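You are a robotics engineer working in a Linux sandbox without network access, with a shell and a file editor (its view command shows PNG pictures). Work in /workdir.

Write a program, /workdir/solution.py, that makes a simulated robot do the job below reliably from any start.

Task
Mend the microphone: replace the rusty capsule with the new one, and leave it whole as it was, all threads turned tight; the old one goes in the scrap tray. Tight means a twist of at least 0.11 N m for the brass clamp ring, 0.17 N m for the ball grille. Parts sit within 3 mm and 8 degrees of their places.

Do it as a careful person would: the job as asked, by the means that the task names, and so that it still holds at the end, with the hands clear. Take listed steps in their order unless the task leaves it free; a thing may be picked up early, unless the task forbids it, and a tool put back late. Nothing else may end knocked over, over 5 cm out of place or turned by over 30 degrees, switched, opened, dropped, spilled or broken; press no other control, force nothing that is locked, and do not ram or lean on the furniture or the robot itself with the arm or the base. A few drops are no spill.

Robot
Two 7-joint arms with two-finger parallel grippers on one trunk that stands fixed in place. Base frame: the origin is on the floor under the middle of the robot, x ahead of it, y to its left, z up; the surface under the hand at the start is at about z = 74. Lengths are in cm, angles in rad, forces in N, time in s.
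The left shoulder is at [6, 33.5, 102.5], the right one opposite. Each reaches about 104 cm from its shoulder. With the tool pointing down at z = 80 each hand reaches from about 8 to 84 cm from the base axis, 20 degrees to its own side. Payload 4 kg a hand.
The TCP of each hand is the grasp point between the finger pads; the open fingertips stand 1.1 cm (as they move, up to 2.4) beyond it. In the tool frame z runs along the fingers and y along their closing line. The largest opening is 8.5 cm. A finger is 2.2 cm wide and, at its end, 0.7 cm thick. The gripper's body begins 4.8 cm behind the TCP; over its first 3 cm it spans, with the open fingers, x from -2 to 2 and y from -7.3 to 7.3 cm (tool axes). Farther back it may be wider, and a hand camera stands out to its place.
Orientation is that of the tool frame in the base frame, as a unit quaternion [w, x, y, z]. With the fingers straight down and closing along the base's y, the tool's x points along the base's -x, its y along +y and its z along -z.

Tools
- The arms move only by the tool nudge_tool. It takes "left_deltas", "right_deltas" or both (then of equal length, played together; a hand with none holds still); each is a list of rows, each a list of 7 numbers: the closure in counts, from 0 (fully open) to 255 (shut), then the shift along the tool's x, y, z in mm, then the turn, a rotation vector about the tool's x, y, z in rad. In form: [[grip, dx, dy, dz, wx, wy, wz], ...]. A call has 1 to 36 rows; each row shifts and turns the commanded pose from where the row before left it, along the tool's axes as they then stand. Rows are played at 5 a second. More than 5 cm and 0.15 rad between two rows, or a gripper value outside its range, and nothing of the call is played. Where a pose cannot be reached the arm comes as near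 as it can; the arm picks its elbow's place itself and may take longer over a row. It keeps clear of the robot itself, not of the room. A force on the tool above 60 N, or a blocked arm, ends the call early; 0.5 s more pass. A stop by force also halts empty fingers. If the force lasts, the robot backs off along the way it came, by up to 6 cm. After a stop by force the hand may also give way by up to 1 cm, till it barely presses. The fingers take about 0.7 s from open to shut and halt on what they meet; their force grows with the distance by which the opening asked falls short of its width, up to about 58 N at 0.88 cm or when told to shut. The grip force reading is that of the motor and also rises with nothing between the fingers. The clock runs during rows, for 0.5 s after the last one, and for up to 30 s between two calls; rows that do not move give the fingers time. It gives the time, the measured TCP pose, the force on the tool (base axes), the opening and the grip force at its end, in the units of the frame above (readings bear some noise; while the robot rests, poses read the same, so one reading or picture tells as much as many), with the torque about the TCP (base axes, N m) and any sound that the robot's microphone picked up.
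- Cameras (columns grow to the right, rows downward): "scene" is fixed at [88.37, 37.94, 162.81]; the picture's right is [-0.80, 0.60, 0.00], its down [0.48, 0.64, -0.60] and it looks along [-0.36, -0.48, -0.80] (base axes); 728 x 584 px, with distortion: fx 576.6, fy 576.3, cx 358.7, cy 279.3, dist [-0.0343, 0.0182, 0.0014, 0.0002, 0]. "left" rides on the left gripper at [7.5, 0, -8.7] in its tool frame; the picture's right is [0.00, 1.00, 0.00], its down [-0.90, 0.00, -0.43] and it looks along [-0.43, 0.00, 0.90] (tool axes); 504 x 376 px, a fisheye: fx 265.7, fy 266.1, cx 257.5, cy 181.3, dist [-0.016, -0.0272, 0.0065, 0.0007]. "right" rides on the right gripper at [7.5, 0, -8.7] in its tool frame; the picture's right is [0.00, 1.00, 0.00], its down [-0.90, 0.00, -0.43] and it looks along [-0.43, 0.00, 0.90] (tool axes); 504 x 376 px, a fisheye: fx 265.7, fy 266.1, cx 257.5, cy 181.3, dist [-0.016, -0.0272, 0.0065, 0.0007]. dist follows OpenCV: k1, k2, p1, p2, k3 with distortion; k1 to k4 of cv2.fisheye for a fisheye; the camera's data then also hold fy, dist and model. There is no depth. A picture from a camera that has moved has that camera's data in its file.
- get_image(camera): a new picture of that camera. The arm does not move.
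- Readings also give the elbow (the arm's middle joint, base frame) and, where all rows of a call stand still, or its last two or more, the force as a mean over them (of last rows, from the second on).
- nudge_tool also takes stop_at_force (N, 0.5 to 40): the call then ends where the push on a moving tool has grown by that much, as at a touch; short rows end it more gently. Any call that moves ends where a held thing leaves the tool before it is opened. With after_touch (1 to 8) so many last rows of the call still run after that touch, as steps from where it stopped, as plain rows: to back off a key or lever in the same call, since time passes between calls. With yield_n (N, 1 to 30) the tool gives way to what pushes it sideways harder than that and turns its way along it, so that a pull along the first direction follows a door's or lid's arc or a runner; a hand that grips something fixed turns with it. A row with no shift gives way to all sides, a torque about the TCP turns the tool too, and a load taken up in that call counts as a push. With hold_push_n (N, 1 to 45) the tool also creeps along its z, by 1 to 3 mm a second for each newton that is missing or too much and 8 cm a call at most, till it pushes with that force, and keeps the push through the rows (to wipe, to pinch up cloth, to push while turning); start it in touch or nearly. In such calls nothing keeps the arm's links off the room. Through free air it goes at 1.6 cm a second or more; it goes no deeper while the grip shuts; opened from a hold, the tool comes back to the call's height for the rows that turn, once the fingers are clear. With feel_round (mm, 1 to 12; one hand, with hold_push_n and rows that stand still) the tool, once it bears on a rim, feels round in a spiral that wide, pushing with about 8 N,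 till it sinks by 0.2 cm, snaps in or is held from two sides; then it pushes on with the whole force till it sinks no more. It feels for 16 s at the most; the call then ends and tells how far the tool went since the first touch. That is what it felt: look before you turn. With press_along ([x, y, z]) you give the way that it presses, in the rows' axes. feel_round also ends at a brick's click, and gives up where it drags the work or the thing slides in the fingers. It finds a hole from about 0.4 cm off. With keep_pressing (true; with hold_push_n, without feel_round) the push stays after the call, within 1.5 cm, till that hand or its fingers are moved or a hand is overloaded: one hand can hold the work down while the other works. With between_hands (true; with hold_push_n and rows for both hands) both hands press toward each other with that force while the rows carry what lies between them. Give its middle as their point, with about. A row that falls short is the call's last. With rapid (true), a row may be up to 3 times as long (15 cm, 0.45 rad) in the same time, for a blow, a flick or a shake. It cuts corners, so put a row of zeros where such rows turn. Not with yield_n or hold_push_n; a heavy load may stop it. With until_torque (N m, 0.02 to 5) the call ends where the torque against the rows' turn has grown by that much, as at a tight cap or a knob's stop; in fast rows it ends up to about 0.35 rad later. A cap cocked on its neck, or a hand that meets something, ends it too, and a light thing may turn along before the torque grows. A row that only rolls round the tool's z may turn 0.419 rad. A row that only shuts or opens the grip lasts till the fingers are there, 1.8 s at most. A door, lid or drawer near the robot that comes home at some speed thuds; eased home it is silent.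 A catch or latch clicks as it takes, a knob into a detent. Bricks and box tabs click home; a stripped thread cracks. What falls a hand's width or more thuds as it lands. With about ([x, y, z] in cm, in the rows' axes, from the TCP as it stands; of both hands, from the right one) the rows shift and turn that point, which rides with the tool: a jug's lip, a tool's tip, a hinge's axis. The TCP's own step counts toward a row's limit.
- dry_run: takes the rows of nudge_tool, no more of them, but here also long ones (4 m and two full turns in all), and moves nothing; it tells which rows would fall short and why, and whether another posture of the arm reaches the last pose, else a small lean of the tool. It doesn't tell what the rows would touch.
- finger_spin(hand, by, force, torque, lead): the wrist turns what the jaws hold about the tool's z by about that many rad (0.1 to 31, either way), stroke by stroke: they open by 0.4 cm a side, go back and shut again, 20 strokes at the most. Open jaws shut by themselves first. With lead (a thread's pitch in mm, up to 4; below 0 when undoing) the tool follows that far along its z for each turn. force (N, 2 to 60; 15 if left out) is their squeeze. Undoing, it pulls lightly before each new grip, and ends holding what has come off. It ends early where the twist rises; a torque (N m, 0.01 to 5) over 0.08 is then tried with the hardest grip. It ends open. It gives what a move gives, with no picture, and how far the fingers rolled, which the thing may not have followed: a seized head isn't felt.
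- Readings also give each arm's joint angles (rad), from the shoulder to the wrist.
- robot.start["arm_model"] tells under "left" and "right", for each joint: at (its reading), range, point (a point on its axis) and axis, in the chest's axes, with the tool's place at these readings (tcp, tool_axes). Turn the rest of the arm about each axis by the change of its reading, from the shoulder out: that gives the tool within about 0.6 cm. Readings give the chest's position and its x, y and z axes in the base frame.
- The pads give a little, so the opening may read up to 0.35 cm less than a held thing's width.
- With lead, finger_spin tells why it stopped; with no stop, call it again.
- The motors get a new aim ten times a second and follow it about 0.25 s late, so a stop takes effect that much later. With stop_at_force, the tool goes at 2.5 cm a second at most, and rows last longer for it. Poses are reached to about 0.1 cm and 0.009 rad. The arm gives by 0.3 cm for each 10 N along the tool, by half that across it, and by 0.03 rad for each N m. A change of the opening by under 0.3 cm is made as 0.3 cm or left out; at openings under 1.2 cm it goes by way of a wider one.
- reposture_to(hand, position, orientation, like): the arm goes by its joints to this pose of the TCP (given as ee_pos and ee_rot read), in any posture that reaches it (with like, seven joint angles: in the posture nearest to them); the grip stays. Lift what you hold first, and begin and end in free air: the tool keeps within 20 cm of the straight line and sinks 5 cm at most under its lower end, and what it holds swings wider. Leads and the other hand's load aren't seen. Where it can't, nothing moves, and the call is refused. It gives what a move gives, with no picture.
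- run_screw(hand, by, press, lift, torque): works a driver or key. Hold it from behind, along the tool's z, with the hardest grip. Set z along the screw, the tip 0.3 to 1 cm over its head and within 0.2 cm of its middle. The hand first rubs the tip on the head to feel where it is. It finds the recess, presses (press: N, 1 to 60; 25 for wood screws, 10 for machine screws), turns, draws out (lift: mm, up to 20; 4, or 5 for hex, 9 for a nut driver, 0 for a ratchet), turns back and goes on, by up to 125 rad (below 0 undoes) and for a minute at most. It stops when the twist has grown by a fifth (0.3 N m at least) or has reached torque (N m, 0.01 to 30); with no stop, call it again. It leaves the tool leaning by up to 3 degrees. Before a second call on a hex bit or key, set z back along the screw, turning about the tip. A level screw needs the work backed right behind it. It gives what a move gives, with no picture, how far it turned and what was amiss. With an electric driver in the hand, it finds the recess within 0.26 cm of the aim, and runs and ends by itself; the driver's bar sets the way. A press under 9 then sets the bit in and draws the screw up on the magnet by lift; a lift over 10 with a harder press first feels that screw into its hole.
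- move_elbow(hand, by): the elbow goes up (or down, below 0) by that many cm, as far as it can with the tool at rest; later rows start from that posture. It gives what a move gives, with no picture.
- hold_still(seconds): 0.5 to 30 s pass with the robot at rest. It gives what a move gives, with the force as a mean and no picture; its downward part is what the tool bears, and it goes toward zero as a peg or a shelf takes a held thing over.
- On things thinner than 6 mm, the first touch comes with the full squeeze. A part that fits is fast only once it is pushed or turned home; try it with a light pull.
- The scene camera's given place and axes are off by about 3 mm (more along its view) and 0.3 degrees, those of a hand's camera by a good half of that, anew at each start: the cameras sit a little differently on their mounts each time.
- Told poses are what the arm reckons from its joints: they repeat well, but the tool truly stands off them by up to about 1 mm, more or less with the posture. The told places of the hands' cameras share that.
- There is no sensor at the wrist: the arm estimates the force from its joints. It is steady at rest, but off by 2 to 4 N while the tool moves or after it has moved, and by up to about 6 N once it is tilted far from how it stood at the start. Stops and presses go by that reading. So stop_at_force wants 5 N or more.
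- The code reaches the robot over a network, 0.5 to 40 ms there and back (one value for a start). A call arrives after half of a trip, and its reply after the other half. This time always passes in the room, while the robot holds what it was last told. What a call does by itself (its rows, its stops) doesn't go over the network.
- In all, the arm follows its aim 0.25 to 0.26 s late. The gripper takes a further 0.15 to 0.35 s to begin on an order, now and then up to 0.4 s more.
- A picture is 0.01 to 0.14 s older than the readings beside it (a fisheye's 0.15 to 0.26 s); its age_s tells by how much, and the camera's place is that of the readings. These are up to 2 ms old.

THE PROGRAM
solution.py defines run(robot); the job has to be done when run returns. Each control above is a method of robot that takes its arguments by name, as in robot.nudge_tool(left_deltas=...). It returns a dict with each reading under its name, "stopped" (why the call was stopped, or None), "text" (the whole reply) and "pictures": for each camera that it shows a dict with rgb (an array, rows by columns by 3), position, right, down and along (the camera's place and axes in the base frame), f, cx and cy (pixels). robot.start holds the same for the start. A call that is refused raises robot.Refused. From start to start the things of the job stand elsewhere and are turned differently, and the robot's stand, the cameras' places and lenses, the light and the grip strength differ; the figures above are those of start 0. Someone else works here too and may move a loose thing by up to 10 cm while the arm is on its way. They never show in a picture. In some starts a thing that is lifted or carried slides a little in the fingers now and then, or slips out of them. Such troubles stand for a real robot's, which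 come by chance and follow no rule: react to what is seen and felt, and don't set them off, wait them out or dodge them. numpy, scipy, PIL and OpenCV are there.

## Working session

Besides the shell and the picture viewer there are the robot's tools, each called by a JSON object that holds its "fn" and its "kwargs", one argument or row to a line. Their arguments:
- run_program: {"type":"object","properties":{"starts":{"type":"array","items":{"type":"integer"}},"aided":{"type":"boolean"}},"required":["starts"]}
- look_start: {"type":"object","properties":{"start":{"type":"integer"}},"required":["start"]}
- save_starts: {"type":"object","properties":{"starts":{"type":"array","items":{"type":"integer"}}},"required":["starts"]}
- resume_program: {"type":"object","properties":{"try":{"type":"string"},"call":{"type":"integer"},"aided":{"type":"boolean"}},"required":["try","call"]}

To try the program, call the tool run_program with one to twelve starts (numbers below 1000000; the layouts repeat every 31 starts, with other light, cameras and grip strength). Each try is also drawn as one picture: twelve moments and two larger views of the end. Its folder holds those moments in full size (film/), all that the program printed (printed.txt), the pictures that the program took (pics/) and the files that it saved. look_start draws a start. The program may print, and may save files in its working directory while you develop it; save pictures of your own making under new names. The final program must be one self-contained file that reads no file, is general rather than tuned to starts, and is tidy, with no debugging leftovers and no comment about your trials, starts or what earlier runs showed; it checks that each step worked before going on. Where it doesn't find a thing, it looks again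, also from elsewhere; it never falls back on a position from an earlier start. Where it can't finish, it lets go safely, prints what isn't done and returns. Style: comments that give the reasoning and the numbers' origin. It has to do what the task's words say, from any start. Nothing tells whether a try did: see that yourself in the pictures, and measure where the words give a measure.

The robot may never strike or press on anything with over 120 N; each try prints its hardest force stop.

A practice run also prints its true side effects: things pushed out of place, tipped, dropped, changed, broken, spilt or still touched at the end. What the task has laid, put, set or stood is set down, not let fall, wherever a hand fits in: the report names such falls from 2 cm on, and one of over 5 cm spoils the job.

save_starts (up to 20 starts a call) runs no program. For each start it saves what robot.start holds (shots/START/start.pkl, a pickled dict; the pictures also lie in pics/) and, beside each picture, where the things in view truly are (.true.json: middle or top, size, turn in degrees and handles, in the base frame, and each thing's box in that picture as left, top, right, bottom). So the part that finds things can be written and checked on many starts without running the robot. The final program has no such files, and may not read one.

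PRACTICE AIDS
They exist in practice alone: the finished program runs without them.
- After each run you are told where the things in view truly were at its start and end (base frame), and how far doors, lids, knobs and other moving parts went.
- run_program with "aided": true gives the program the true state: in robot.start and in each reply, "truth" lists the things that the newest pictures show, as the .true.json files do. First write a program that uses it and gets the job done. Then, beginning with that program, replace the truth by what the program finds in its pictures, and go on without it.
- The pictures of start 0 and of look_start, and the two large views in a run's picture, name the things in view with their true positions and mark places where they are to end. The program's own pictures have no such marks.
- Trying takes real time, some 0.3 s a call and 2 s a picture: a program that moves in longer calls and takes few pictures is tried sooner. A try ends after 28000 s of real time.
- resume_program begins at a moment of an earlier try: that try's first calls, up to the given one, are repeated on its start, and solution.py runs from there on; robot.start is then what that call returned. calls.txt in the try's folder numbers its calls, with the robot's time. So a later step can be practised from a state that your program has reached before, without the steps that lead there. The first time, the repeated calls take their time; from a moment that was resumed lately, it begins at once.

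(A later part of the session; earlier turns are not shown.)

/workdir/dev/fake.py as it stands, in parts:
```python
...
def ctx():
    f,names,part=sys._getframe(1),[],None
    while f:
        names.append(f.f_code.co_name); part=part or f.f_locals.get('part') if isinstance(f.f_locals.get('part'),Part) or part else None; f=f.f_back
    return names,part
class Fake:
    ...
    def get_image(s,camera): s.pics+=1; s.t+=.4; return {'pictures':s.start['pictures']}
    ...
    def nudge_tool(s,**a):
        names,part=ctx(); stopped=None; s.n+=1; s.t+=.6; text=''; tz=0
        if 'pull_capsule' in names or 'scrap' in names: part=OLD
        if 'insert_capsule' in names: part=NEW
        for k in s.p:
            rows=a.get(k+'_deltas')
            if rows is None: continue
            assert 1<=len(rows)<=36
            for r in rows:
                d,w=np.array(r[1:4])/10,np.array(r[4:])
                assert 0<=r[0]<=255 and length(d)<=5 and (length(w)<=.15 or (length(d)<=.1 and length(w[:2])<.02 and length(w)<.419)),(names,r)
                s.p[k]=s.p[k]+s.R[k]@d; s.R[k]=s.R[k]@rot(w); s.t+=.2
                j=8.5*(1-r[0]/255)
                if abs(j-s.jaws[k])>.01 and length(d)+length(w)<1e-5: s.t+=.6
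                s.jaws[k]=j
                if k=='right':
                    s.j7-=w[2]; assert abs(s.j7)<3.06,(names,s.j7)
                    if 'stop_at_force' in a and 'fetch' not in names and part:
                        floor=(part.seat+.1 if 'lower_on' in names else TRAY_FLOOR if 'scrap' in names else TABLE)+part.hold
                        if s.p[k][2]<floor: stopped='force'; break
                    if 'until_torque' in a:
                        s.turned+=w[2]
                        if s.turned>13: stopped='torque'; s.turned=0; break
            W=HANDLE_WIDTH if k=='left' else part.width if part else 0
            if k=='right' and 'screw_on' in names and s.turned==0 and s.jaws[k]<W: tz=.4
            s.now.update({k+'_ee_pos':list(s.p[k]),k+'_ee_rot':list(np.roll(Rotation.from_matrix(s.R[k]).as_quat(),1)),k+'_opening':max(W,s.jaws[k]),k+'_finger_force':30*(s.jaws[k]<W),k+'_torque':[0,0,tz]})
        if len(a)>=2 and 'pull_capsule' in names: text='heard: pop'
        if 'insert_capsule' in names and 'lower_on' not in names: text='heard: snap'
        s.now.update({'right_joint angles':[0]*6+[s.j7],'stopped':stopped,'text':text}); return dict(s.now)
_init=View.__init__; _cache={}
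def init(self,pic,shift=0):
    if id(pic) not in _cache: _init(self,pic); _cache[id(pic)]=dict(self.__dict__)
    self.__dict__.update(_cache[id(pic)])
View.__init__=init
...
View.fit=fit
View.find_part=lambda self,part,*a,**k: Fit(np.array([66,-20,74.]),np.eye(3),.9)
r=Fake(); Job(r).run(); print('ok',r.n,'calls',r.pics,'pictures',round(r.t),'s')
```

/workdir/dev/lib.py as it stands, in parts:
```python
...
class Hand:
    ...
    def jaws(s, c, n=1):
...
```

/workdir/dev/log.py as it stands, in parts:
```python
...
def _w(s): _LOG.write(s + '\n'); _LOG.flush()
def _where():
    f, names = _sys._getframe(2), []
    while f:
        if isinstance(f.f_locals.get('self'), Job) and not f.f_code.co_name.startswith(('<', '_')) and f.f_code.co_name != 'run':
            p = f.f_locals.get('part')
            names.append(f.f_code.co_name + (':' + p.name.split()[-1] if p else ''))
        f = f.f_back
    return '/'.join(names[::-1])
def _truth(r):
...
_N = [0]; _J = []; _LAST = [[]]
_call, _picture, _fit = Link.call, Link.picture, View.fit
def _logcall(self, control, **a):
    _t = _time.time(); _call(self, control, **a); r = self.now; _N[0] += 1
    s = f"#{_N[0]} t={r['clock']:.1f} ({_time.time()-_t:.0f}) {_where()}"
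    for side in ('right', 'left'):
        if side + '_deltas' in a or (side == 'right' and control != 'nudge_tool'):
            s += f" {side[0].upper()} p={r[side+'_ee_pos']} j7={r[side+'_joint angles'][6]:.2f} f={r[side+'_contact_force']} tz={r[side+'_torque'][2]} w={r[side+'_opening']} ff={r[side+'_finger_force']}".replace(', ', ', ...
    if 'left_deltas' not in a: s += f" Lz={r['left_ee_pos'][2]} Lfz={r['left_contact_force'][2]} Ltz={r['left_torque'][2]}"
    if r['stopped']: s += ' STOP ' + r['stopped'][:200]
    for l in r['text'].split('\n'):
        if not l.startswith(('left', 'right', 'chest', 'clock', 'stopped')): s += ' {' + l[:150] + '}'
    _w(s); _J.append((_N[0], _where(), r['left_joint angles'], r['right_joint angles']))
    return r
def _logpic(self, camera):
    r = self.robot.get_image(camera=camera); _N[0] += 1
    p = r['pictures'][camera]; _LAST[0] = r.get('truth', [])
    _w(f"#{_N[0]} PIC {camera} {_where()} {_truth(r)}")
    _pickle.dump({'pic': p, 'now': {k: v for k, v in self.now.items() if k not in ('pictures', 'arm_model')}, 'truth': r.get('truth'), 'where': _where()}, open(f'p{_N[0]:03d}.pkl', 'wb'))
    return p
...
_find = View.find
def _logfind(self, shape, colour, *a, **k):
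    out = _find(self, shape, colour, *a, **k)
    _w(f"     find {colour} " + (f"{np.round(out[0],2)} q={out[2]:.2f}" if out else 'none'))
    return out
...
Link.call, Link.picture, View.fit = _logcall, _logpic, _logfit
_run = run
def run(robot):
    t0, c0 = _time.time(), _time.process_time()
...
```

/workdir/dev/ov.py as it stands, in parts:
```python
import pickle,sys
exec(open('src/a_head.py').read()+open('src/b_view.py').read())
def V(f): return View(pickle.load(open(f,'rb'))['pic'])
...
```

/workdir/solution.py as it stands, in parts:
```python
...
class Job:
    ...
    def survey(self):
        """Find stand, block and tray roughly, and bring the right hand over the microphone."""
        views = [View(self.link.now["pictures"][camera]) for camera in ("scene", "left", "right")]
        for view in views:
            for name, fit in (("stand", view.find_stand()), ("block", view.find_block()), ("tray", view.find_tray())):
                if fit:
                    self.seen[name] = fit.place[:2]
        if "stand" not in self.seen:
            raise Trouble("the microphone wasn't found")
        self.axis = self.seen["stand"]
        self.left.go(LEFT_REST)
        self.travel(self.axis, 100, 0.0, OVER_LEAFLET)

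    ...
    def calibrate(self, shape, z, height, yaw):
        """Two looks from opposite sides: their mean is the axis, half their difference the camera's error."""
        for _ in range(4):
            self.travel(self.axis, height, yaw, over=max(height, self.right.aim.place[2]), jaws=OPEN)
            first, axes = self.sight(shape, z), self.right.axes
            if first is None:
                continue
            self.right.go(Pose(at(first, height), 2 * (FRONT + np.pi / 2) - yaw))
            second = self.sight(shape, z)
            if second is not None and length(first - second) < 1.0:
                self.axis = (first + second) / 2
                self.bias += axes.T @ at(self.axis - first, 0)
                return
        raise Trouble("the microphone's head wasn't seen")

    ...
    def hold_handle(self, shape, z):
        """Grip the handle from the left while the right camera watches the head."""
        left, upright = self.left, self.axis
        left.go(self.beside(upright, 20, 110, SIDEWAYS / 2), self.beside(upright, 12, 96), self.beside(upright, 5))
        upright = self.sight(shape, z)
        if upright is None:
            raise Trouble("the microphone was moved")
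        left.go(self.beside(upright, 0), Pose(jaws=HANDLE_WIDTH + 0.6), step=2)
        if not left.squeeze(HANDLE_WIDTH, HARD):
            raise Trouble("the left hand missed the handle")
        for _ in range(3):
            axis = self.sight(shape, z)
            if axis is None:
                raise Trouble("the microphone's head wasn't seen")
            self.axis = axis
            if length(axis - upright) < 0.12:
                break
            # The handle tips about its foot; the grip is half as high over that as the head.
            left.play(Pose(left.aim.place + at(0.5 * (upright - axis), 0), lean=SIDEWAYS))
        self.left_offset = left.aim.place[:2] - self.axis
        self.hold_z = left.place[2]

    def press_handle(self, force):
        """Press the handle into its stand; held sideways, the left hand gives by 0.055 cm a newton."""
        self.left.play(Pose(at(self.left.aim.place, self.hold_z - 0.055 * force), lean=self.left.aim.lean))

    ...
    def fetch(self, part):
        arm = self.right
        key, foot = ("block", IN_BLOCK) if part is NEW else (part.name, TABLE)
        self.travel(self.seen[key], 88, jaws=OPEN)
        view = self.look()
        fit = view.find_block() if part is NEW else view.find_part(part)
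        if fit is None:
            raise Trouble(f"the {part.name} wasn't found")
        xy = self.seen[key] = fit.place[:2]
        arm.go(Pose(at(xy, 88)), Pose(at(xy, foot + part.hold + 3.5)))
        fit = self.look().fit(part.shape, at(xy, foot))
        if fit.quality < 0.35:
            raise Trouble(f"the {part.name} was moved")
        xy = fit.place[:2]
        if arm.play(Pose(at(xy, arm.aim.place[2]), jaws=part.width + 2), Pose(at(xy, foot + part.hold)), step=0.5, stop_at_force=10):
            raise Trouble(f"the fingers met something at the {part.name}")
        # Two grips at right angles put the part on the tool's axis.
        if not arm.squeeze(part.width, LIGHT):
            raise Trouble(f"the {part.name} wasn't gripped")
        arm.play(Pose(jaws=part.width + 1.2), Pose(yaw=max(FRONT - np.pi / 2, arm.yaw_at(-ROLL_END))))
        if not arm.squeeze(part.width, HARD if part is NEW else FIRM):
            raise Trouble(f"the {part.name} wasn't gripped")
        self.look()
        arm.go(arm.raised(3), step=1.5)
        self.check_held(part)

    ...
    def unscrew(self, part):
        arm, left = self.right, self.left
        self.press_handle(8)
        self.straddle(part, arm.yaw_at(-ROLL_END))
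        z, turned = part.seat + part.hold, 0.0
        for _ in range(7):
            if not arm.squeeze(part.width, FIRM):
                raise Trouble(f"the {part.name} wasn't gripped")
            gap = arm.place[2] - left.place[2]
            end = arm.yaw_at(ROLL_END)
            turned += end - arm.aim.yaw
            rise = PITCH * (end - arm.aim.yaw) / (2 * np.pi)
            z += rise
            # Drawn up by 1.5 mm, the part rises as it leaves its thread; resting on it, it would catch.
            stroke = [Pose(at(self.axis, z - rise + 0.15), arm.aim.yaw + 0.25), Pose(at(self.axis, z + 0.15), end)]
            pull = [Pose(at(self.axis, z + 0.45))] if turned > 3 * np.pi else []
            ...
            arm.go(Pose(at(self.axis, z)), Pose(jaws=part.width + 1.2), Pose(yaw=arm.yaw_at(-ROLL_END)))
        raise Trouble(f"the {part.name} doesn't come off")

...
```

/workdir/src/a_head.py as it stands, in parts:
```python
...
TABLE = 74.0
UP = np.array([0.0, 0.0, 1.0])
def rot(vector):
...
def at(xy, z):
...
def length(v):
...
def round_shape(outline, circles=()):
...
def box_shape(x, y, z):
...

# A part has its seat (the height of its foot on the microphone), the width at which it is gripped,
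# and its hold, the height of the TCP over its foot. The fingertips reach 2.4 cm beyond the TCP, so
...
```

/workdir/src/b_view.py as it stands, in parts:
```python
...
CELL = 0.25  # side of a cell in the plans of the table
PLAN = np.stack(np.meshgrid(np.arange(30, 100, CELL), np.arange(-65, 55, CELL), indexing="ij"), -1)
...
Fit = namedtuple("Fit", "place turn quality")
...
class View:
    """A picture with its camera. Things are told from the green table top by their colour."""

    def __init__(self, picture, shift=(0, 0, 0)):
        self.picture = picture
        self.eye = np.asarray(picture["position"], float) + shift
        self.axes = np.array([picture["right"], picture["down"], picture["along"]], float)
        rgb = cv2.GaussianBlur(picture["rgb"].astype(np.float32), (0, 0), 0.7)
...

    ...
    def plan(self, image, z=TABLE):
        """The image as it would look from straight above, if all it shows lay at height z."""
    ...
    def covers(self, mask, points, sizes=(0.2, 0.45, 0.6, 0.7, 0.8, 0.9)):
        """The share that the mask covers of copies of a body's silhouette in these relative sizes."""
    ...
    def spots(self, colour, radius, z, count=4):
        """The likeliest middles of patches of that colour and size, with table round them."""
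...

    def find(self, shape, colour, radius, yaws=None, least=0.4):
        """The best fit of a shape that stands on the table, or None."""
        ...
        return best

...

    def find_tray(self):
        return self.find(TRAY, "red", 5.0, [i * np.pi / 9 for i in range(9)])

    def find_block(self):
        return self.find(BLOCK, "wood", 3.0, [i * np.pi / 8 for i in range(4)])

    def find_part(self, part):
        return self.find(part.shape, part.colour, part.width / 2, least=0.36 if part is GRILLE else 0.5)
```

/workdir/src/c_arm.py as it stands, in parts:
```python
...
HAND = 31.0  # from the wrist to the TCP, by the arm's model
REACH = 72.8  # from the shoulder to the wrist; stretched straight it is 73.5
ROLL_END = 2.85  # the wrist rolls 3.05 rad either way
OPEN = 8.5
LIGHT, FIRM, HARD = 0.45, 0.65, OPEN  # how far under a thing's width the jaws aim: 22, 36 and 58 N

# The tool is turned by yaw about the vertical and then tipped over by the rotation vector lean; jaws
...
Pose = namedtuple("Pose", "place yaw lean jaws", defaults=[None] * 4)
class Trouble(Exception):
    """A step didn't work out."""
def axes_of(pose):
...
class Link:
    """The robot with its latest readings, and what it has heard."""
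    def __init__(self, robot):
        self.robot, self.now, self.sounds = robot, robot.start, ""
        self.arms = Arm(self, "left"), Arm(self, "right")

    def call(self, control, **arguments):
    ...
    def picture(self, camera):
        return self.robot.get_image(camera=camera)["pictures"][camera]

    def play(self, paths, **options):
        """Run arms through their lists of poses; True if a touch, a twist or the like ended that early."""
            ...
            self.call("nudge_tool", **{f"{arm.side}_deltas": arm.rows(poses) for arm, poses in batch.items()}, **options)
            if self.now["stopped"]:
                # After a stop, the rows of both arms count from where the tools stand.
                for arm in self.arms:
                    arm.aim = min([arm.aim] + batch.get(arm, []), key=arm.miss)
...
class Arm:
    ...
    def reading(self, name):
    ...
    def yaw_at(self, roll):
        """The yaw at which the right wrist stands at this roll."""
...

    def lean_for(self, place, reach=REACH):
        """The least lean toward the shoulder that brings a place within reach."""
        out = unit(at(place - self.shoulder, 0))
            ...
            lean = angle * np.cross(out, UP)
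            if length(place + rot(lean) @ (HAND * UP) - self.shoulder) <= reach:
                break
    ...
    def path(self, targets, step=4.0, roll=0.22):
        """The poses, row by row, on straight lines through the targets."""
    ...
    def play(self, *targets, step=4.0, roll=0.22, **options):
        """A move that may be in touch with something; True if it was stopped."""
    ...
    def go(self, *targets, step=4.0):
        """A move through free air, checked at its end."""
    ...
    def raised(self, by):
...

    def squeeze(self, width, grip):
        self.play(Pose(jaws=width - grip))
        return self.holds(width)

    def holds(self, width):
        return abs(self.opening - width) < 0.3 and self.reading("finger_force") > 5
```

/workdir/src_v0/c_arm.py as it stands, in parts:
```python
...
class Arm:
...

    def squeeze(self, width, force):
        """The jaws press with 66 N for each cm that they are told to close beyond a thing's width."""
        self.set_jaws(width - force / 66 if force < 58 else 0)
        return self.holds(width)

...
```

```bash
cd /workdir && cp -r src src_v1 && python3 - <<'E'
s=open('src/a_head.py').read()
i=s.index('# A part has its seat')
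s=s[:i]+'''# A thing is found by its colour, the width of its patch in a plan of the table, and the least score
# that tells it from look-alikes. A part also has its seat (the height of its foot on the microphone)
# and its hold, the height of the TCP over its foot. The fingertips reach 2.4 cm beyond the TCP, so
# these holds keep them 0.2 to 0.3 cm above what lies under the part, or above the capsule's flange.
class Thing:
    def __init__(self, name, shape, colour, width, least, seat=None, hold=None):
        self.name, self.shape, self.colour, self.width, self.least = name, shape, colour, width, least
        self.seat, self.hold, self.height = seat, hold, shape[0][:, 2].max()


BALL = [(2.5 * np.cos(a), 3.25 + 2.5 * np.sin(a)) for a in np.radians([-45, -25, 25, 45, 65, 85])]
GRILLE = Thing("ball grille", round_shape([(2.03, 0), (2.05, 1.3), (2.56, 3.0), (2.56, 3.5)] + BALL, [(1.75, 5.27)]),
               "steel", 5.15, 0.33, seat=86.8, hold=3.3)
FILTER = Thing("pop filter", round_shape([(1.6, 0), (1.6, 2.3), (1.4, 2.7)]), "black", 3.17, 0.5, seat=89.0, hold=2.75)
RING = Thing("clamp ring", round_shape([(1.55, 0), (1.55, 1.35)], [(1.03, 1.35)]), "brass", 3.17, 0.5, seat=87.6, hold=2.6)
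CAPSULE = round_shape([(0.58, 0), (1.17, 0.9), (1.17, 1.2), (0.98, 3.5), (0.9, 3.6)], [(0.91, 3.6)])
OLD = Thing("rusty capsule", CAPSULE, "rust", 1.96, 0.33, seat=87.5, hold=3.85)
NEW = Thing("new capsule", CAPSULE, "steel", 1.96, 0.33, seat=87.5, hold=3.85)
# The bare top of the handle: two threaded steps and the capsule's socket.
NECK = Thing("neck", round_shape([(1.88, 0), (1.88, 0.6), (1.77, 1.35), (1.28, 2.2)], [(0.7, 2.2), (1.28, 2.2), (1.77, 1.35)]),
             "steel", 3.76, 0.33, seat=86.2)
STAND = Thing("stand", round_shape([(5.96, 0), (5.96, 1.4), (5.76, 1.6)]), "black", 10.0, 0.4)  # its foot plate
BLOCK = Thing("wooden block", box_shape(6.0, 6.0, 1.8), "wood", 6.0, 0.4)
TRAY = Thing("scrap tray", box_shape(12.7, 8.7, 2.5), "red", 10.0, 0.3)
IN_BLOCK = TABLE + 0.9  # the foot of the new capsule as it waits in the block
TRAY_FLOOR = TABLE + 0.4


'''
open('src/a_head.py','w').write(s)
s=open('src/b_view.py').read()
s=s.replace('''    def __init__(self, picture, shift=(0, 0, 0)):
        self.picture = picture
        self.eye = np.asarray(picture["position"], float) + shift
''','''    def __init__(self, picture, eye=None):
        self.picture = picture
        self.eye = np.array(picture["position"] if eye is None else eye, float)
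''')
i=s.index('    def find(self')
s=s[:i]+'''    def find(self, thing):
        """The best fit of a thing that stands on the table, or None."""
        shape, radius = thing.shape, thing.width / 2
        boxy = thing in (BLOCK, TRAY)
        best, best_score = None, thing.least
        for xy in self.spots(thing.colour, radius, TABLE + thing.height / 2):
            for yaw in np.arange(0, np.pi, np.pi / 8) if boxy else [0]:
                fit = self.fit(shape, at(xy, TABLE), rot(yaw * UP), 1 + radius / 4, spin=boxy)
                body = shape[0] @ fit.turn.T + fit.place
                score = (fit.quality * min(1, 2 * self.covers(self.colours[thing.colour], body))
                         * min(1, 1.4 * self.covers(self.table, body, (1.2, 1.35))))
                if score > best_score:
                    best, best_score = fit._replace(quality=score), score
        return best


'''
open('src/b_view.py','w').write(s)
s=open('src/c_arm.py').read()
s=s.replace('''REACH = 72.8  # from the shoulder to the wrist; stretched straight it is 73.5
''','''REACH = 72.8  # from the shoulder to the wrist; stretched straight it is 73.5
''')
s=s.replace('''LIGHT, FIRM, HARD = 0.45, 0.65, OPEN  # how far under a thing's width the jaws aim: 22, 36 and 58 N
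''','''LIGHT, FIRM, HARD = 18, 30, 200  # grips, in N; the last is more than any gripper has
''')
s=s.replace('''        self.robot, self.now, self.sounds = robot, robot.start, ""
''','''        self.robot, self.now, self.sounds = robot, robot.start, ""
        self.strength = 58.0  # of the grippers; the first hard grip tells the true figure
''')
s=s.replace('''        return self.robot.get_image(camera=camera)["pictures"][camera]
''','''        reply = self.robot.get_image(camera=camera)
        self.now = {**self.now, **reply}
        return reply["pictures"][camera]
''')
s=s.replace('''            if self.now["stopped"]:
                # After a stop, the rows of both arms count from where the tools stand.
''','''            if self.now["stopped"] or "feel_round" in options:
                # Now the rows of both arms count from where the tools stand.
''')
s=s.replace('''    def lean_for(self, place, reach=REACH):
        """The least lean toward the shoulder that brings a place within reach."""''','''    def lean_for(self, place):
        """The least lean toward the shoulder that brings a place within reach; the farther, the more to spare."""''')
s=s.replace('''self.shoulder) <= reach:''','''self.shoulder) <= REACH - 5 * angle:''')
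s=s.replace('''    def squeeze(self, width, grip):
        self.play(Pose(jaws=width - grip))
''','''    def squeeze(self, width, force):
        """The grip begins 0.2 cm under a thing's width and has its whole strength 0.75 cm further on."""
        self.play(Pose(jaws=max(0, width - 0.2 - 0.75 * force / self.link.strength)))
''')
open('src/c_arm.py','w').write(s)
E
cat > src/d_job.py <<'E'
# --------------------------------------------------------------------------------------- the job

HOLD_Z = 83.3  # the left hand's grip: clear of the stand below and of the right fingers above
HANDLE_WIDTH = 3.17  # at that height
SIDEWAYS = np.array([-np.pi / 2, 0, 0])  # the lean that points the left fingers toward -y
LEFT_REST = Pose([45, 42, 115], np.pi / 2, np.zeros(3))  # clear of the tray and the leaflet
FRONT = -np.pi  # the yaw that puts the right camera in front, away from the leaflet
OVER_LEAFLET = 110.0  # the leaflet stands between robot and microphone, and is 26.5 cm high
OVER_GRILLE = 95.5  # with the TCP here the fingertips clear the whole microphone
CLEAR = 93.0  # the foot of a carried part is then 1.2 cm over the opened microphone
PITCH = 0.09  # of both threads, which are two to two and a half turns long
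TIGHT = {RING: 0.11, GRILLE: 0.17}  # as the task asks


class Job:
    def __init__(self, robot):
        self.link = Link(robot)
        self.left, self.right = self.link.arms
        self.camera = np.array([7.5, 0.0, -8.7])  # the right camera's place in the tool's axes
        self.places = {}  # where the things on the table were last seen or left
        self.stack = [NECK, OLD, RING, FILTER, GRILLE]  # what is on the microphone
        self.axis = None  # the microphone's axis, as the right arm reckons places
        self.held = None  # the part that the right hand carries
        self.way_in = []  # the poses by which the left hand has come to the handle
        self.hold_z = None  # the left hand's height while it holds the handle
        self.left_offset = np.zeros(2)  # what the left arm reckons differently

    # Looking

    def look(self):
        # The picture's own place is up to 1.5 mm off the TCP's reading, by which the arm is steered.
        picture = self.link.picture("right")
        return View(picture, self.right.place + self.right.axes @ self.camera)

    def travel(self, xy, z=None, yaw=FRONT, jaws=None):
        """Take the right hand up, across at a height that clears everything in front of the leaflet, and down to z."""
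        here = self.right.aim.place
        top = CLEAR + self.held.hold if self.held else OVER_GRILLE
        top = max(top, z or top) if self.axis is not None else OVER_LEAFLET
        rise = [Pose(at(here, top)), Pose()] if here[2] < top - 0.3 else []
        sink = [Pose(at(xy, z))] if z and z < top else []
        self.right.go(*rise, Pose(at(xy, top), yaw, jaws=jaws), *sink)

    def spot(self, view, thing):
        """The place of a thing's foot in a view, or None."""
        block = view.find(BLOCK) if thing is NEW else None
        if block:
            self.places[BLOCK] = block.place[:2]
            fit = view.fit(CAPSULE, at(block.place, IN_BLOCK), reach=0.5)
            if fit.quality > 0.3:
                return fit.place
        fit = view.find(thing)
        return fit and fit.place

    def lookouts(self, thing):
        """Places from which to look for a thing, the likeliest first; 5 cm short, so the fingers don't hide it."""
        if thing in self.places:
            yield self.places[thing] - (5 * (thing is TRAY), 0), None
        place = self.spot(View(self.link.picture("scene")), thing)
        if place is not None:
            yield place[:2], None
        middle = np.array([60.0, 0.0]) if self.axis is None else self.axis
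        for offset in ((0, -15), (0, 8), (-2, -35), (8, -20)):
            yield middle + offset, 103

    def search(self, thing):
        for xy, z in self.lookouts(thing):
            if self.axis is not None:
                xy = np.array([max(xy[0], self.axis[0] - 9), xy[1]])  # keep off the leaflet
            self.travel(xy, z, jaws=None if self.held else OPEN)
            view = self.look()
            place = self.spot(view, thing)
            if place is not None:
                self.places[thing] = place[:2]
                return place, view
        raise Trouble(f"the {thing.name} wasn't found")

    def survey(self):
        """Find stand, block and tray roughly, and bring the right hand over the microphone."""
        for camera in ("scene", "left", "right"):  # the last is the most exact
            view = View(self.link.robot.start["pictures"][camera])
            self.places.update({thing: fit.place[:2] for thing in (STAND, BLOCK, TRAY) if (fit := view.find(thing))})
        if BLOCK in self.places:
            self.places[NEW] = self.places[BLOCK]
        self.left.go(LEFT_REST)
        if STAND not in self.places:
            self.search(STAND)
        self.travel(self.places[STAND], 100, 0.0)
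        self.axis = self.places[STAND]

    def see_stand(self, view, leeway):
        stand = view.find(STAND)
        if stand is None or length(stand.place[:2] - self.axis) > leeway:
            self.axis = self.places[STAND] = (self.search(STAND)[0] if stand is None else stand.place)[:2]
            raise Trouble("the microphone isn't where it was")
        return stand

    def see_head(self, view, xy):
        head = self.stack[-1]
        fit = view.fit(head.shape, at(xy, head.seat), reach=0.7)
        if fit.quality < 0.3:
            raise Trouble(f"the {head.name} wasn't seen on the microphone")
        return fit.place[:2]

    def calibrate(self):
        """Two looks from opposite sides: their mean is the axis, half their difference the camera's error.

        The camera's error in height shows in the size of the stand's foot.
        """
        views, feet = [], []
        for yaw in (0.0, FRONT):
            self.travel(self.axis, 94.5, yaw, jaws=OPEN)
            views.append(self.look())
            feet.append(views[-1].fit(STAND.shape, self.see_stand(views[-1], 2.0).place, lift=True).place)
            self.axis = np.mean(feet, 0)[:2]
        lower = np.mean(feet, 0)[2] - TABLE
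        for view in views:
            view.eye -= lower * UP
        first, second = (self.see_head(view, foot) for view, foot in zip(views, feet))
        self.axis = self.places[STAND] = (first + second) / 2
        self.camera += self.right.axes.T @ at(self.axis - second, -lower)

    # Holding the handle

    def beside(self, gap, z=HOLD_Z, lean=SIDEWAYS):
        return Pose(at(self.axis + self.left_offset + (0, gap), z), np.pi / 2, lean)

    def steady(self):
        """Grip the handle from the left, while the right camera watches that it stays where and as it is."""
        if self.hold_z:
            return
        left = self.left
        self.calibrate()
        for leg in ([self.beside(20, 110, SIDEWAYS / 2), self.beside(12, 96)], [self.beside(5)]):
            self.way_in += leg
            left.go(*leg)
            self.see_stand(self.look(), 1.0)
        left.go(self.beside(0), Pose(jaws=HANDLE_WIDTH + 0.6), step=2)
        if not left.squeeze(HANDLE_WIDTH, HARD):
            raise Trouble("the left hand missed the handle")
        self.link.strength = float(left.reading("finger_force"))
        upright = self.axis
        self.axis = self.see_head(self.look(), upright)
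        for _ in range(2):
            if length(self.axis - upright) > 0.12:
                # The grip has tipped the handle; the head follows the hand about one to one.
                left.play(Pose(left.aim.place + at(upright - self.axis, 0), lean=SIDEWAYS))
                self.axis = self.see_head(self.look(), upright)
        self.left_offset = left.place[:2] - (self.axis + upright) / 2
        self.hold_z = left.place[2]

    def press_handle(self, force):
        """Press the handle into its stand; held sideways, the left hand gives by 0.055 cm a newton."""
        self.left.play(Pose(at(self.left.aim.place, self.hold_z - 0.055 * force), lean=self.left.aim.lean))

    def release(self):
        left = self.left
        if self.hold_z:
            self.press_handle(0)
        self.hold_z = None
        if self.way_in:
            left.go(Pose(jaws=OPEN))
            left.go(*self.way_in[::-1], LEFT_REST)
        self.way_in = []

    # Parts on the table

    def grip(self, part, force):
        if not self.right.squeeze(part.width, force):
            raise Trouble(f"the {part.name} wasn't gripped")

    def check_held(self):
        if not self.right.holds(self.held.width):
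            raise Trouble(f"the {self.held.name} has left the fingers")

    def free_spot(self, view):
        """The nearest place to the right of the microphone with room for a part and the open hand."""
        def far(xy):
            return np.linalg.norm(PLAN - xy, axis=2)

        bare = cv2.morphologyEx((view.plan(view.table) > 0.5).astype(np.uint8), cv2.MORPH_CLOSE, np.ones((3, 3), np.uint8))
        room = cv2.distanceTransform(bare, cv2.DIST_L2, 5) * CELL
        # The open hand is 7.3 cm wide to each side, the grille 2.6 cm; the camera stands out by 10 cm.
        crowd = np.maximum(0, 10.5 - np.min([far(xy) for xy in self.places.values()], 0)) + np.maximum(0, 5.5 - room)
        stretch = far(self.right.shoulder[:2])
        cost = far(self.axis) + 8 * crowd + np.maximum(0, stretch - 62)
        cost[(room < 3.5) | (far(self.axis) < 15) | (stretch > 69) | (PLAN[..., 0] < self.axis[0] - 6)
             | (PLAN[..., 1] > self.axis[1] - 6)] = np.inf
        if not np.isfinite(cost.min()):
            raise Trouble("there is no free place on the table")
        return PLAN[np.unravel_index(cost.argmin(), cost.shape)]

    def set_down(self, place, lean=None):
        """Lower the carried part till its foot meets something at about that place, and let go."""
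        arm, part = self.right, self.held
        lean = arm.lean_for(place + (part.hold + 2) * UP)
        tcp = place + rot(lean) @ (part.hold * UP)
        arm.go(Pose(tcp + 8 * UP, lean=lean), Pose(tcp + 1.6 * UP, lean=lean))
        self.check_held()
        self.look()
        touched = arm.play(arm.raised(-2.6), step=0.3, stop_at_force=5)
        self.check_held()
        if not touched:
            raise Trouble(f"the {part.name} met nothing to stand on")
        arm.play(Pose(jaws=part.width + 1.6))
        self.held, self.places[part] = None, place[:2]

    def park(self):
        self.travel(self.axis + (-3, -18))
        self.check_held()
        spot = self.free_spot(self.look())
        self.right.go(Pose(at(spot, self.right.aim.place[2])))
        self.set_down(at(spot, TABLE))

    def clearance(self, part, xy, yaw):
        """The room left by the open hand's links (6 cm to each side) and its camera, over a part at this yaw."""
        out, across = axes_of(Pose(yaw=yaw, lean=np.zeros(3))).T[:2, :2]
        links = xy + np.outer(np.linspace(-6, 6, 13), across)
        rooms = [np.linalg.norm(links - place, axis=1).min() - 1.5 - thing.width / 2
                 for thing, place in self.places.items() if thing not in (part, BLOCK, STAND, TRAY)]
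        return min(rooms + [np.linalg.norm(links - self.axis, axis=1).min() - 6, length(xy + 8.5 * out - self.axis) - 6])

    def fetch(self, part):
        arm = self.right
        place, view = self.search(part)
        for other in set(self.places) & {GRILLE, FILTER, RING} - {part}:
            if fit := view.find(other):
                self.places[other] = fit.place[:2]
        rooms = {i: min(1.0, self.clearance(part, place[:2], FRONT + i * np.pi / 6)) for i in (0, 1, -1, 2, -2, 3, -3)}
        first = max(rooms, key=rooms.get)
        self.travel(place, place[2] + part.hold + 4, FRONT + first * np.pi / 6)
        fit = self.look().fit(part.shape, place)
        if fit.quality < part.least:
            raise Trouble(f"the {part.name} isn't where it was")
        tcp = fit.place + part.hold * UP
        if arm.play(Pose(at(tcp, arm.aim.place[2]), jaws=part.width + 2), Pose(tcp), step=0.5, stop_at_force=10):
            raise Trouble(f"the fingers met something at the {part.name}")
        # Two grips at right angles put the part on the tool's axis.
        second = next((i for i in (first + 3, first - 3) if rooms.get(i, 0) > 0.3), None)
        if second is not None:
            self.grip(part, LIGHT)
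            arm.play(Pose(jaws=part.width + 1.2), Pose(yaw=FRONT + second * np.pi / 6))
        self.grip(part, HARD if part in (OLD, NEW) else FIRM)
        self.held = part
        del self.places[part]
        self.look()
        arm.go(arm.raised(3), step=1.5)
        self.check_held()

    # Taking apart

    def straddle(self, part, yaw):
        self.travel(self.axis, yaw=yaw, jaws=part.width + 2)
        if self.right.play(Pose(at(self.axis, part.seat + part.hold)), step=0.5, stop_at_force=12):
            raise Trouble(f"the fingers met something at the {part.name}")

    def unscrew(self, part):
        arm, left = self.right, self.left
        self.press_handle(8)
        self.straddle(part, arm.yaw_at(-ROLL_END + 0.2))
        z, turned = part.seat + part.hold, 0.0
        for stroke in range(7):
            self.grip(part, FIRM if stroke < 4 else HARD)
            gap = arm.place[2] - left.place[2]
            end = arm.yaw_at(ROLL_END)
            turned += end - arm.aim.yaw
            rise = PITCH * (end - arm.aim.yaw) / (2 * np.pi)
            z += rise
            # Drawn up by 1.5 mm, the part rises as it leaves its thread; resting on it, it would catch.
            turn = [Pose(at(self.axis, z - rise + 0.15), arm.aim.yaw + 0.25), Pose(at(self.axis, z + 0.15), end)]
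            pull = [Pose(at(self.axis, z + 0.45))] if turned > 3 * np.pi else []
            arm.play(*turn, *pull)
            if arm.place[2] - left.place[2] - gap > rise + 0.3:
                return
            arm.go(Pose(at(self.axis, z)), Pose(jaws=part.width + 1.2), Pose(yaw=arm.yaw_at(-ROLL_END)))
        raise Trouble(f"the {part.name} doesn't come off")

    def unplug(self, part):
        """Pull the hands apart in steps of about 5 N, till the capsule follows freely."""
        arm, left = self.right, self.left
        self.straddle(part, FRONT)
        self.grip(part, HARD)
        z, rest = arm.place[2], arm.force[2]
        self.link.sounds = ""
        for _ in range(10):
            self.link.play({arm: arm.path([arm.raised(0.25)], 0.126), left: left.path([left.raised(-0.25)], 0.126)})
            if "pop" in self.link.sounds or (arm.place[2] - z > 0.6 and rest - arm.force[2] < 5):
                return self.press_handle(0)
        raise Trouble(f"the {part.name} doesn't come out")

    def take_off(self, part):
        arm = self.right
        self.steady()
        if part in TIGHT:
            self.unscrew(part)
        elif part is FILTER:
            self.straddle(part, FRONT)
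            self.grip(part, FIRM)
        else:
            self.unplug(part)
        if arm.play(Pose(at(self.axis, CLEAR + part.hold)), step=0.5, stop_at_force=12) and arm.holds(part.width):
            raise Trouble(f"the {part.name} is still fast")
        self.held = self.stack.pop()
        self.check_held()

    def remove(self, part):
        if part in self.stack:
            self.take_off(part)
            self.park()

    def in_tray(self, view, tray):
        """Whether something of a capsule's size lies on the tray's red floor."""
        inside = (np.abs((PLAN - tray.place[:2]) @ tray.turn[:2, :2]) < (5.8, 3.8)).all(2)
        return np.sum(inside & (view.plan(view.colours["red"], TRAY_FLOOR + 1) < 0.5)) * CELL ** 2 > 1.5

    def scrap(self):
        arm = self.right
        if OLD in self.stack:
            self.take_off(OLD)
        self.release()  # the tray lies under the left arm
        if not self.held:
            self.fetch(OLD)
        place, _ = self.search(TRAY)
        self.travel(place, 86)
        tray = self.look().fit(TRAY.shape, place, self.look().find(TRAY).turn if False else np.eye(3))
E
echo
```

```text
(no output)
```

```bash
cd /workdir && python3 - <<'E'
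s=open('src/d_job.py').read()
s=s[:s.index('    def scrap(self):')]
s+='''    def find_tray(self):
        """Look for the tray, then again from nearer, till two looks agree."""
        for _ in range(3):
            tray, _ = self.search(TRAY)
            self.travel(tray.place[:2] - (3, 0), 88)
            near = self.look().find(TRAY)
            if near and length(near.place - tray.place) < 1.5:
                return near
        raise Trouble("the scrap tray doesn't stay in one place")

    def scrap(self):
        if OLD in self.stack:
            self.take_off(OLD)
        self.release()  # the tray lies under the left arm
        if not self.held:
            self.fetch(OLD)
        self.set_down(at(self.find_tray().place, TRAY_FLOOR))
        tray, view = self.search(TRAY)
        if not self.in_tray(view, tray):
            raise Trouble("the rusty capsule isn't in the tray")

    # Putting together

    def feel_round(self, force):
        arm = self.right
        arm.play(Pose(), Pose(), hold_push_n=force, feel_round=4)
        self.check_held()

    def lower_on(self, part, yaw):
        """Lower the carried part along the axis till it bears on its thread or seat, up to 0.3 cm over its place."""
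        arm = self.right
        self.travel(self.axis, yaw=yaw)
        self.check_held()
        foot = arm.place + part.hold * arm.axes[:, 2]
        if length(self.look().fit(part.shape, foot, reach=1.0).place - foot) > 0.45:
            raise Trouble(f"the {part.name} has slid in the fingers")
        top = max(under.seat + under.height for under in self.stack)
        arm.go(Pose(at(self.axis, top + part.hold + 0.6)), step=1.5)
        self.link.picture("left")
        arm.play(Pose(at(self.axis, (top + part.seat) / 2 + part.hold)), Pose(at(self.axis, part.seat + part.hold - 0.6)),
                 step=0.3, stop_at_force=6)
        self.check_held()
        self.link.picture("left")
        if arm.place[2] > part.seat + part.hold + 0.5:
            self.feel_round(10)
            self.link.picture("left")
        if arm.place[2] > part.seat + part.hold + 0.5:
            raise Trouble(f"the {part.name} doesn't go down")
        self.stack.append(part)
        self.held = None

    def push_home(self):
        """Press in steps of about 5 N till the capsule snaps in; that takes up to 45 N."""
        arm = self.right
        start, rest = arm.aim.place, arm.force[2]
        for _ in range(12):
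            if "snap" in self.link.sounds or arm.force[2] - rest > 45:
                break
            arm.play(arm.raised(-0.3), step=0.15)
        arm.play(Pose(start), Pose(jaws=NEW.width + 2))
        return "snap" in self.link.sounds

    def plug_in(self):
        self.link.sounds = ""
        self.lower_on(NEW, self.right.aim.yaw)
        if self.push_home():
            return
        # A weak grip slides down the capsule; the shut fingertips can push on its top instead.
        top = NEW.seat + NEW.height + 2.4
        self.right.go(Pose(at(self.axis, top + 1.5)), Pose(jaws=0))
        self.right.play(Pose(at(self.axis, top - 0.5)), step=0.3, stop_at_force=6)
        if not self.push_home():
            raise Trouble("the new capsule doesn't snap in")

    def screw_on(self, part):
        arm, left = self.right, self.left
        self.lower_on(part, 0.0)
        z, turned = arm.place[2], 0.0
        for _ in range(12):
            start, end = arm.aim.yaw, arm.yaw_at(-ROLL_END)
            sink = PITCH * (start - end) / (2 * np.pi)
            # While the arm moves, its torque reading wanders by up to 0.2 N m, so a stop proves nothing.
            if arm.play(Pose(at(self.axis, z - 0.12)), Pose(at(self.axis, z - 0.12 - sink), end), until_torque=0.25):
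                arm.play(Pose(yaw=arm.aim.yaw - 0.12), roll=0.04)
            turned += start - arm.aim.yaw
            z -= PITCH * (start - arm.aim.yaw) / (2 * np.pi)
            # At rest, the twist is what both arms lose as the jaws open; that is good to 0.03 N m.
            loaded = arm.twist - left.twist
            arm.play(Pose(jaws=part.width + 1.2))
            twist = (loaded - arm.twist + left.twist) / 2
            print(f"{part.name}: {turned:.1f} rad, {twist:.2f} N m")
            if twist > TIGHT[part] + 0.08:
                if turned < 2.5 * np.pi:
                    raise Trouble(f"the {part.name} has jammed after {turned:.1f} rad")
                return
            if arm.aim.yaw - end < 2:
                arm.go(Pose(at(self.axis, z), arm.yaw_at(ROLL_END)))
            self.grip(part, LIGHT if part is GRILLE else FIRM)
        raise Trouble(f"the {part.name} doesn't get tight")

    def mount(self, part):
        self.steady()
        self.remove(part)  # after a failed try it comes off again, for a fresh grip on the table
        self.fetch(part)
        if part in TIGHT:
            self.screw_on(part)
        elif part is FILTER:
            self.lower_on(part, self.right.aim.yaw)
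            self.right.play(Pose(jaws=part.width + 2))
        else:
            self.plug_in()

    # The whole

    def recover(self):
        """Get the right hand empty and clear, and find out what has become of the part it carried."""
        arm, part = self.right, self.held
        if not self.hold_z:
            self.release()
        if part and arm.holds(part.width):
            return self.park()
        self.held = None
        arm.play(Pose(jaws=min(OPEN, arm.opening + 2)))
        if self.axis is not None:
            self.travel(arm.aim.place, yaw=arm.aim.yaw)
        if part:
            self.places[part] = arm.aim.place[:2]
            if self.hold_z and length(self.places[part] - self.axis) < 2:
                self.straddle(part, FRONT)
                if arm.squeeze(part.width, FIRM):
                    self.stack.append(part)
                arm.play(Pose(jaws=part.width + 2))

    def attempt(self, step, *arguments):
        for count in range(5):
            try:
                if count:
                    self.recover()
                step(*arguments)
                return True
            except Trouble as trouble:
                print(f"Trouble: {trouble}.")
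        return False

    def leave(self):
        self.recover()
        self.release()
        if self.axis is not None:
            self.travel(self.axis + (0, -10), 103, jaws=OPEN)

    def run(self):
        steps = [("finding the microphone", self.survey)]
        steps += [(f"taking off the {part.name}", self.remove, part) for part in (GRILLE, FILTER, RING)]
        steps += [("putting the rusty capsule in the tray", self.scrap)]
        steps += [(f"fitting the {part.name}", self.mount, part) for part in (NEW, RING, FILTER, GRILLE)]
        while steps and self.attempt(*steps[0][1:]):
            steps.pop(0)
        if not self.attempt(self.leave):
            steps.append(["taking the hands clear"])
        print("Not done: " + ", ".join(step[0] for step in steps) if steps else "The microphone is mended.")


def run(robot):
    Job(robot).run()
'''
s=s.replace('''        """The place of a thing's foot in a view, or None."""''','''        """A thing's fit in a view, or None; the new capsule is first looked for in its block."""''')
s=s.replace('''                return fit.place
        fit = view.find(thing)
        return fit and fit.place
''','''                return fit
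        return view.find(thing)
''')
s=s.replace('''        place = self.spot(View(self.link.picture("scene")), thing)
        if place is not None:
            yield place[:2], None
''','''        if fit := self.spot(View(self.link.picture("scene")), thing):
            yield fit.place[:2], None
''')
s=s.replace('''            place = self.spot(view, thing)
            if place is not None:
                self.places[thing] = place[:2]
                return place, view
''','''            if fit := self.spot(view, thing):
                self.places[thing] = fit.place[:2]
                return fit, view
''')
s=s.replace('''(self.search(STAND)[0] if stand is None else stand.place)[:2]''','''(stand or self.search(STAND)[0]).place[:2]''')
s=s.replace('''        place, view = self.search(part)
''','''        (place, *_), view = self.search(part)
''')
s=s.replace('''    def set_down(self, place, lean=None):''','''    def set_down(self, place):''')
s=s.replace('''Pose(tcp + 1.6 * UP, lean=lean))''','''Pose(tcp + 2.8 * UP, lean=lean))''')
s=s.replace('''        touched = arm.play(arm.raised(-2.6), step=0.3, stop_at_force=5)
        self.check_held()
        if not touched:
            raise Trouble(f"the {part.name} met nothing to stand on")
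''','''        touched = arm.play(arm.raised(-3.8), step=0.35, stop_at_force=5)
        self.check_held()
        if not touched or arm.place[2] > tcp[2] + 1.6:
            raise Trouble(f"the {part.name} found no floor")
''')
open('src/d_job.py','w').write(s)

s=open('dev/log.py').read()
s=s.replace('''def _logpic(self, camera):
    r = self.robot.get_image(camera=camera); _N[0] += 1
    p = r['pictures'][camera]; _LAST[0] = r.get('truth', [])
    _w(f"#{_N[0]} PIC {camera} {_where()} {_truth(r)}")''','''def _logpic(self, camera):
    old = self.now['right_ee_pos']; self.now = {k: v for k, v in self.now.items() if k != 'truth'}
    p = _picture(self, camera); r = self.now; _N[0] += 1
    _w(f"#{_N[0]} PIC {camera} {_where()} {_truth(r)}" + (f" tcp={r['right_ee_pos']}" if r['right_ee_pos'] != old else ''))''')
s=s.replace('''def _logfind(self, shape, colour, *a, **k):
    out = _find(self, shape, colour, *a, **k)
    _w(f"     find {colour} "''','''def _logfind(self, thing, *a, **k):
    out = _find(self, thing, *a, **k)
    _w(f"     find {thing.name} "''')
s=s.replace("('<', '_')) and f.f_code.co_name != 'run'","('<', '_')) and f.f_code.co_name not in ('run', 'attempt', 'look')")
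s=s.replace('''_run = run
''','''_print = print
def print(*a):
    _print(*a); _w('PRINT ' + ' '.join(map(str, a)))
    if str(a[0]).startswith('Trouble') and _JOB:
        _JOB[0].link.picture('scene'); _JOB[0].link.picture('right'); _JOB[0].link.picture('left')
_JOB = []; _init = Job.__init__
def _jobinit(self, robot): _init(self, robot); _JOB.append(self)
Job.__init__ = _jobinit
_cal = Job.calibrate
def _logcal(self): _cal(self); _w(f'     calibrated axis {self.axis.round(2)} camera {self.camera.round(2)}')
Job.calibrate = _logcal
_run = run
''')
s=s.replace("'truth': r.get('truth'), 'where': _where()}","'truth': r.get('truth'), 'where': _where(), 'camera': _JOB[0].camera.copy()}")
s=s.replace("    _w(s); _J.append","    t = _truth(r)\n    if t: s += ' TRUTH ' + t\n    _w(s); _J.append")
open('dev/log.py','w').write(s)

s=open('dev/fake.py').read()
s=s.replace("isinstance(f.f_locals.get('part'),Part)","isinstance(f.f_locals.get('part'),Thing)")
s=s.replace("""        if 'pull_capsule' in names or 'scrap' in names: part=OLD
        if 'insert_capsule' in names: part=NEW
""","""        if 'scrap' in names: part=OLD
        if 'plug_in' in names: part=NEW
""")
s=s.replace("if 'stop_at_force' in a and 'fetch' not in names and part:","if 'stop_at_force' in a and ('set_down' in names or 'lower_on' in names):")
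s=s.replace("'pull_capsule' in names: text","'unplug' in names: text").replace("'insert_capsule' in names and 'lower_on' not in names","'push_home' in names")
s=s.replace("k+'_finger_force':30*(s.jaws[k]<W),k+'_torque':[0,0,tz]","k+'_finger_force':50*(s.jaws[k]<W),k+'_torque':[0,0,2*tz]")
s=s.replace("def init(self,pic,shift=0):","def init(self,pic,eye=None):").replace("    self.__dict__.update(_cache[id(pic)])","    self.__dict__.update(_cache[id(pic)]); self.eye=self.eye.copy()")
s=s.replace("View.find_part=lambda self,part,*a,**k: Fit(np.array([66,-20,74.]),np.eye(3),.9)\nr=Fake(); Job(r).run()","""_find=View.find; _fc={}
def find(self,t):
    if t in (STAND,BLOCK,TRAY):
        k=(id(self.picture),t)
        if k not in _fc: _fc[k]=_find(self,t)
        return _fc[k] or Fit(at(job.places.get(t,(60,0)),74),np.eye(3),.9)
    return Fit(at(job.places[t],74),np.eye(3),.9)
View.find=find; Job.in_tray=lambda *a: True
r=Fake(); job=Job(r); job.run()""")
open('dev/fake.py','w').write(s)
E
for s in 0 21 9 12; do python3 dev/fake.py $s 2>&1 | tail -12; done
```

```text
clamp ring: 5.4 rad, 0.00 N m
clamp ring: 11.1 rad, 0.00 N m
clamp ring: 13.2 rad, 0.40 N m
ball grille: 5.4 rad, 0.00 N m
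ball grille: 11.1 rad, 0.00 N m
ball grille: 13.2 rad, 0.40 N m
The microphone is mended.
ok 137 calls 44 pictures 361 s
clamp ring: 5.3 rad, 0.00 N m
clamp ring: 11.0 rad, 0.00 N m
clamp ring: 13.3 rad, 0.40 N m
ball grille: 5.3 rad, 0.00 N m
ball grille: 11.0 rad, 0.00 N m
ball grille: 13.3 rad, 0.40 N m
The microphone is mended.
ok 137 calls 44 pictures 363 s
clamp ring: 5.4 rad, 0.00 N m
clamp ring: 11.1 rad, 0.00 N m
clamp ring: 13.2 rad, 0.40 N m
ball grille: 5.4 rad, 0.00 N m
ball grille: 11.1 rad, 0.00 N m
ball grille: 13.2 rad, 0.40 N m
The microphone is mended.
ok 137 calls 44 pictures 369 s
clamp ring: 5.3 rad, 0.00 N m
clamp ring: 11.0 rad, 0.00 N m
clamp ring: 13.3 rad, 0.40 N m
ball grille: 5.3 rad, 0.00 N m
ball grille: 11.0 rad, 0.00 N m
ball grille: 13.3 rad, 0.40 N m
The microphone is mended.
ok 137 calls 44 pictures 360 s
```

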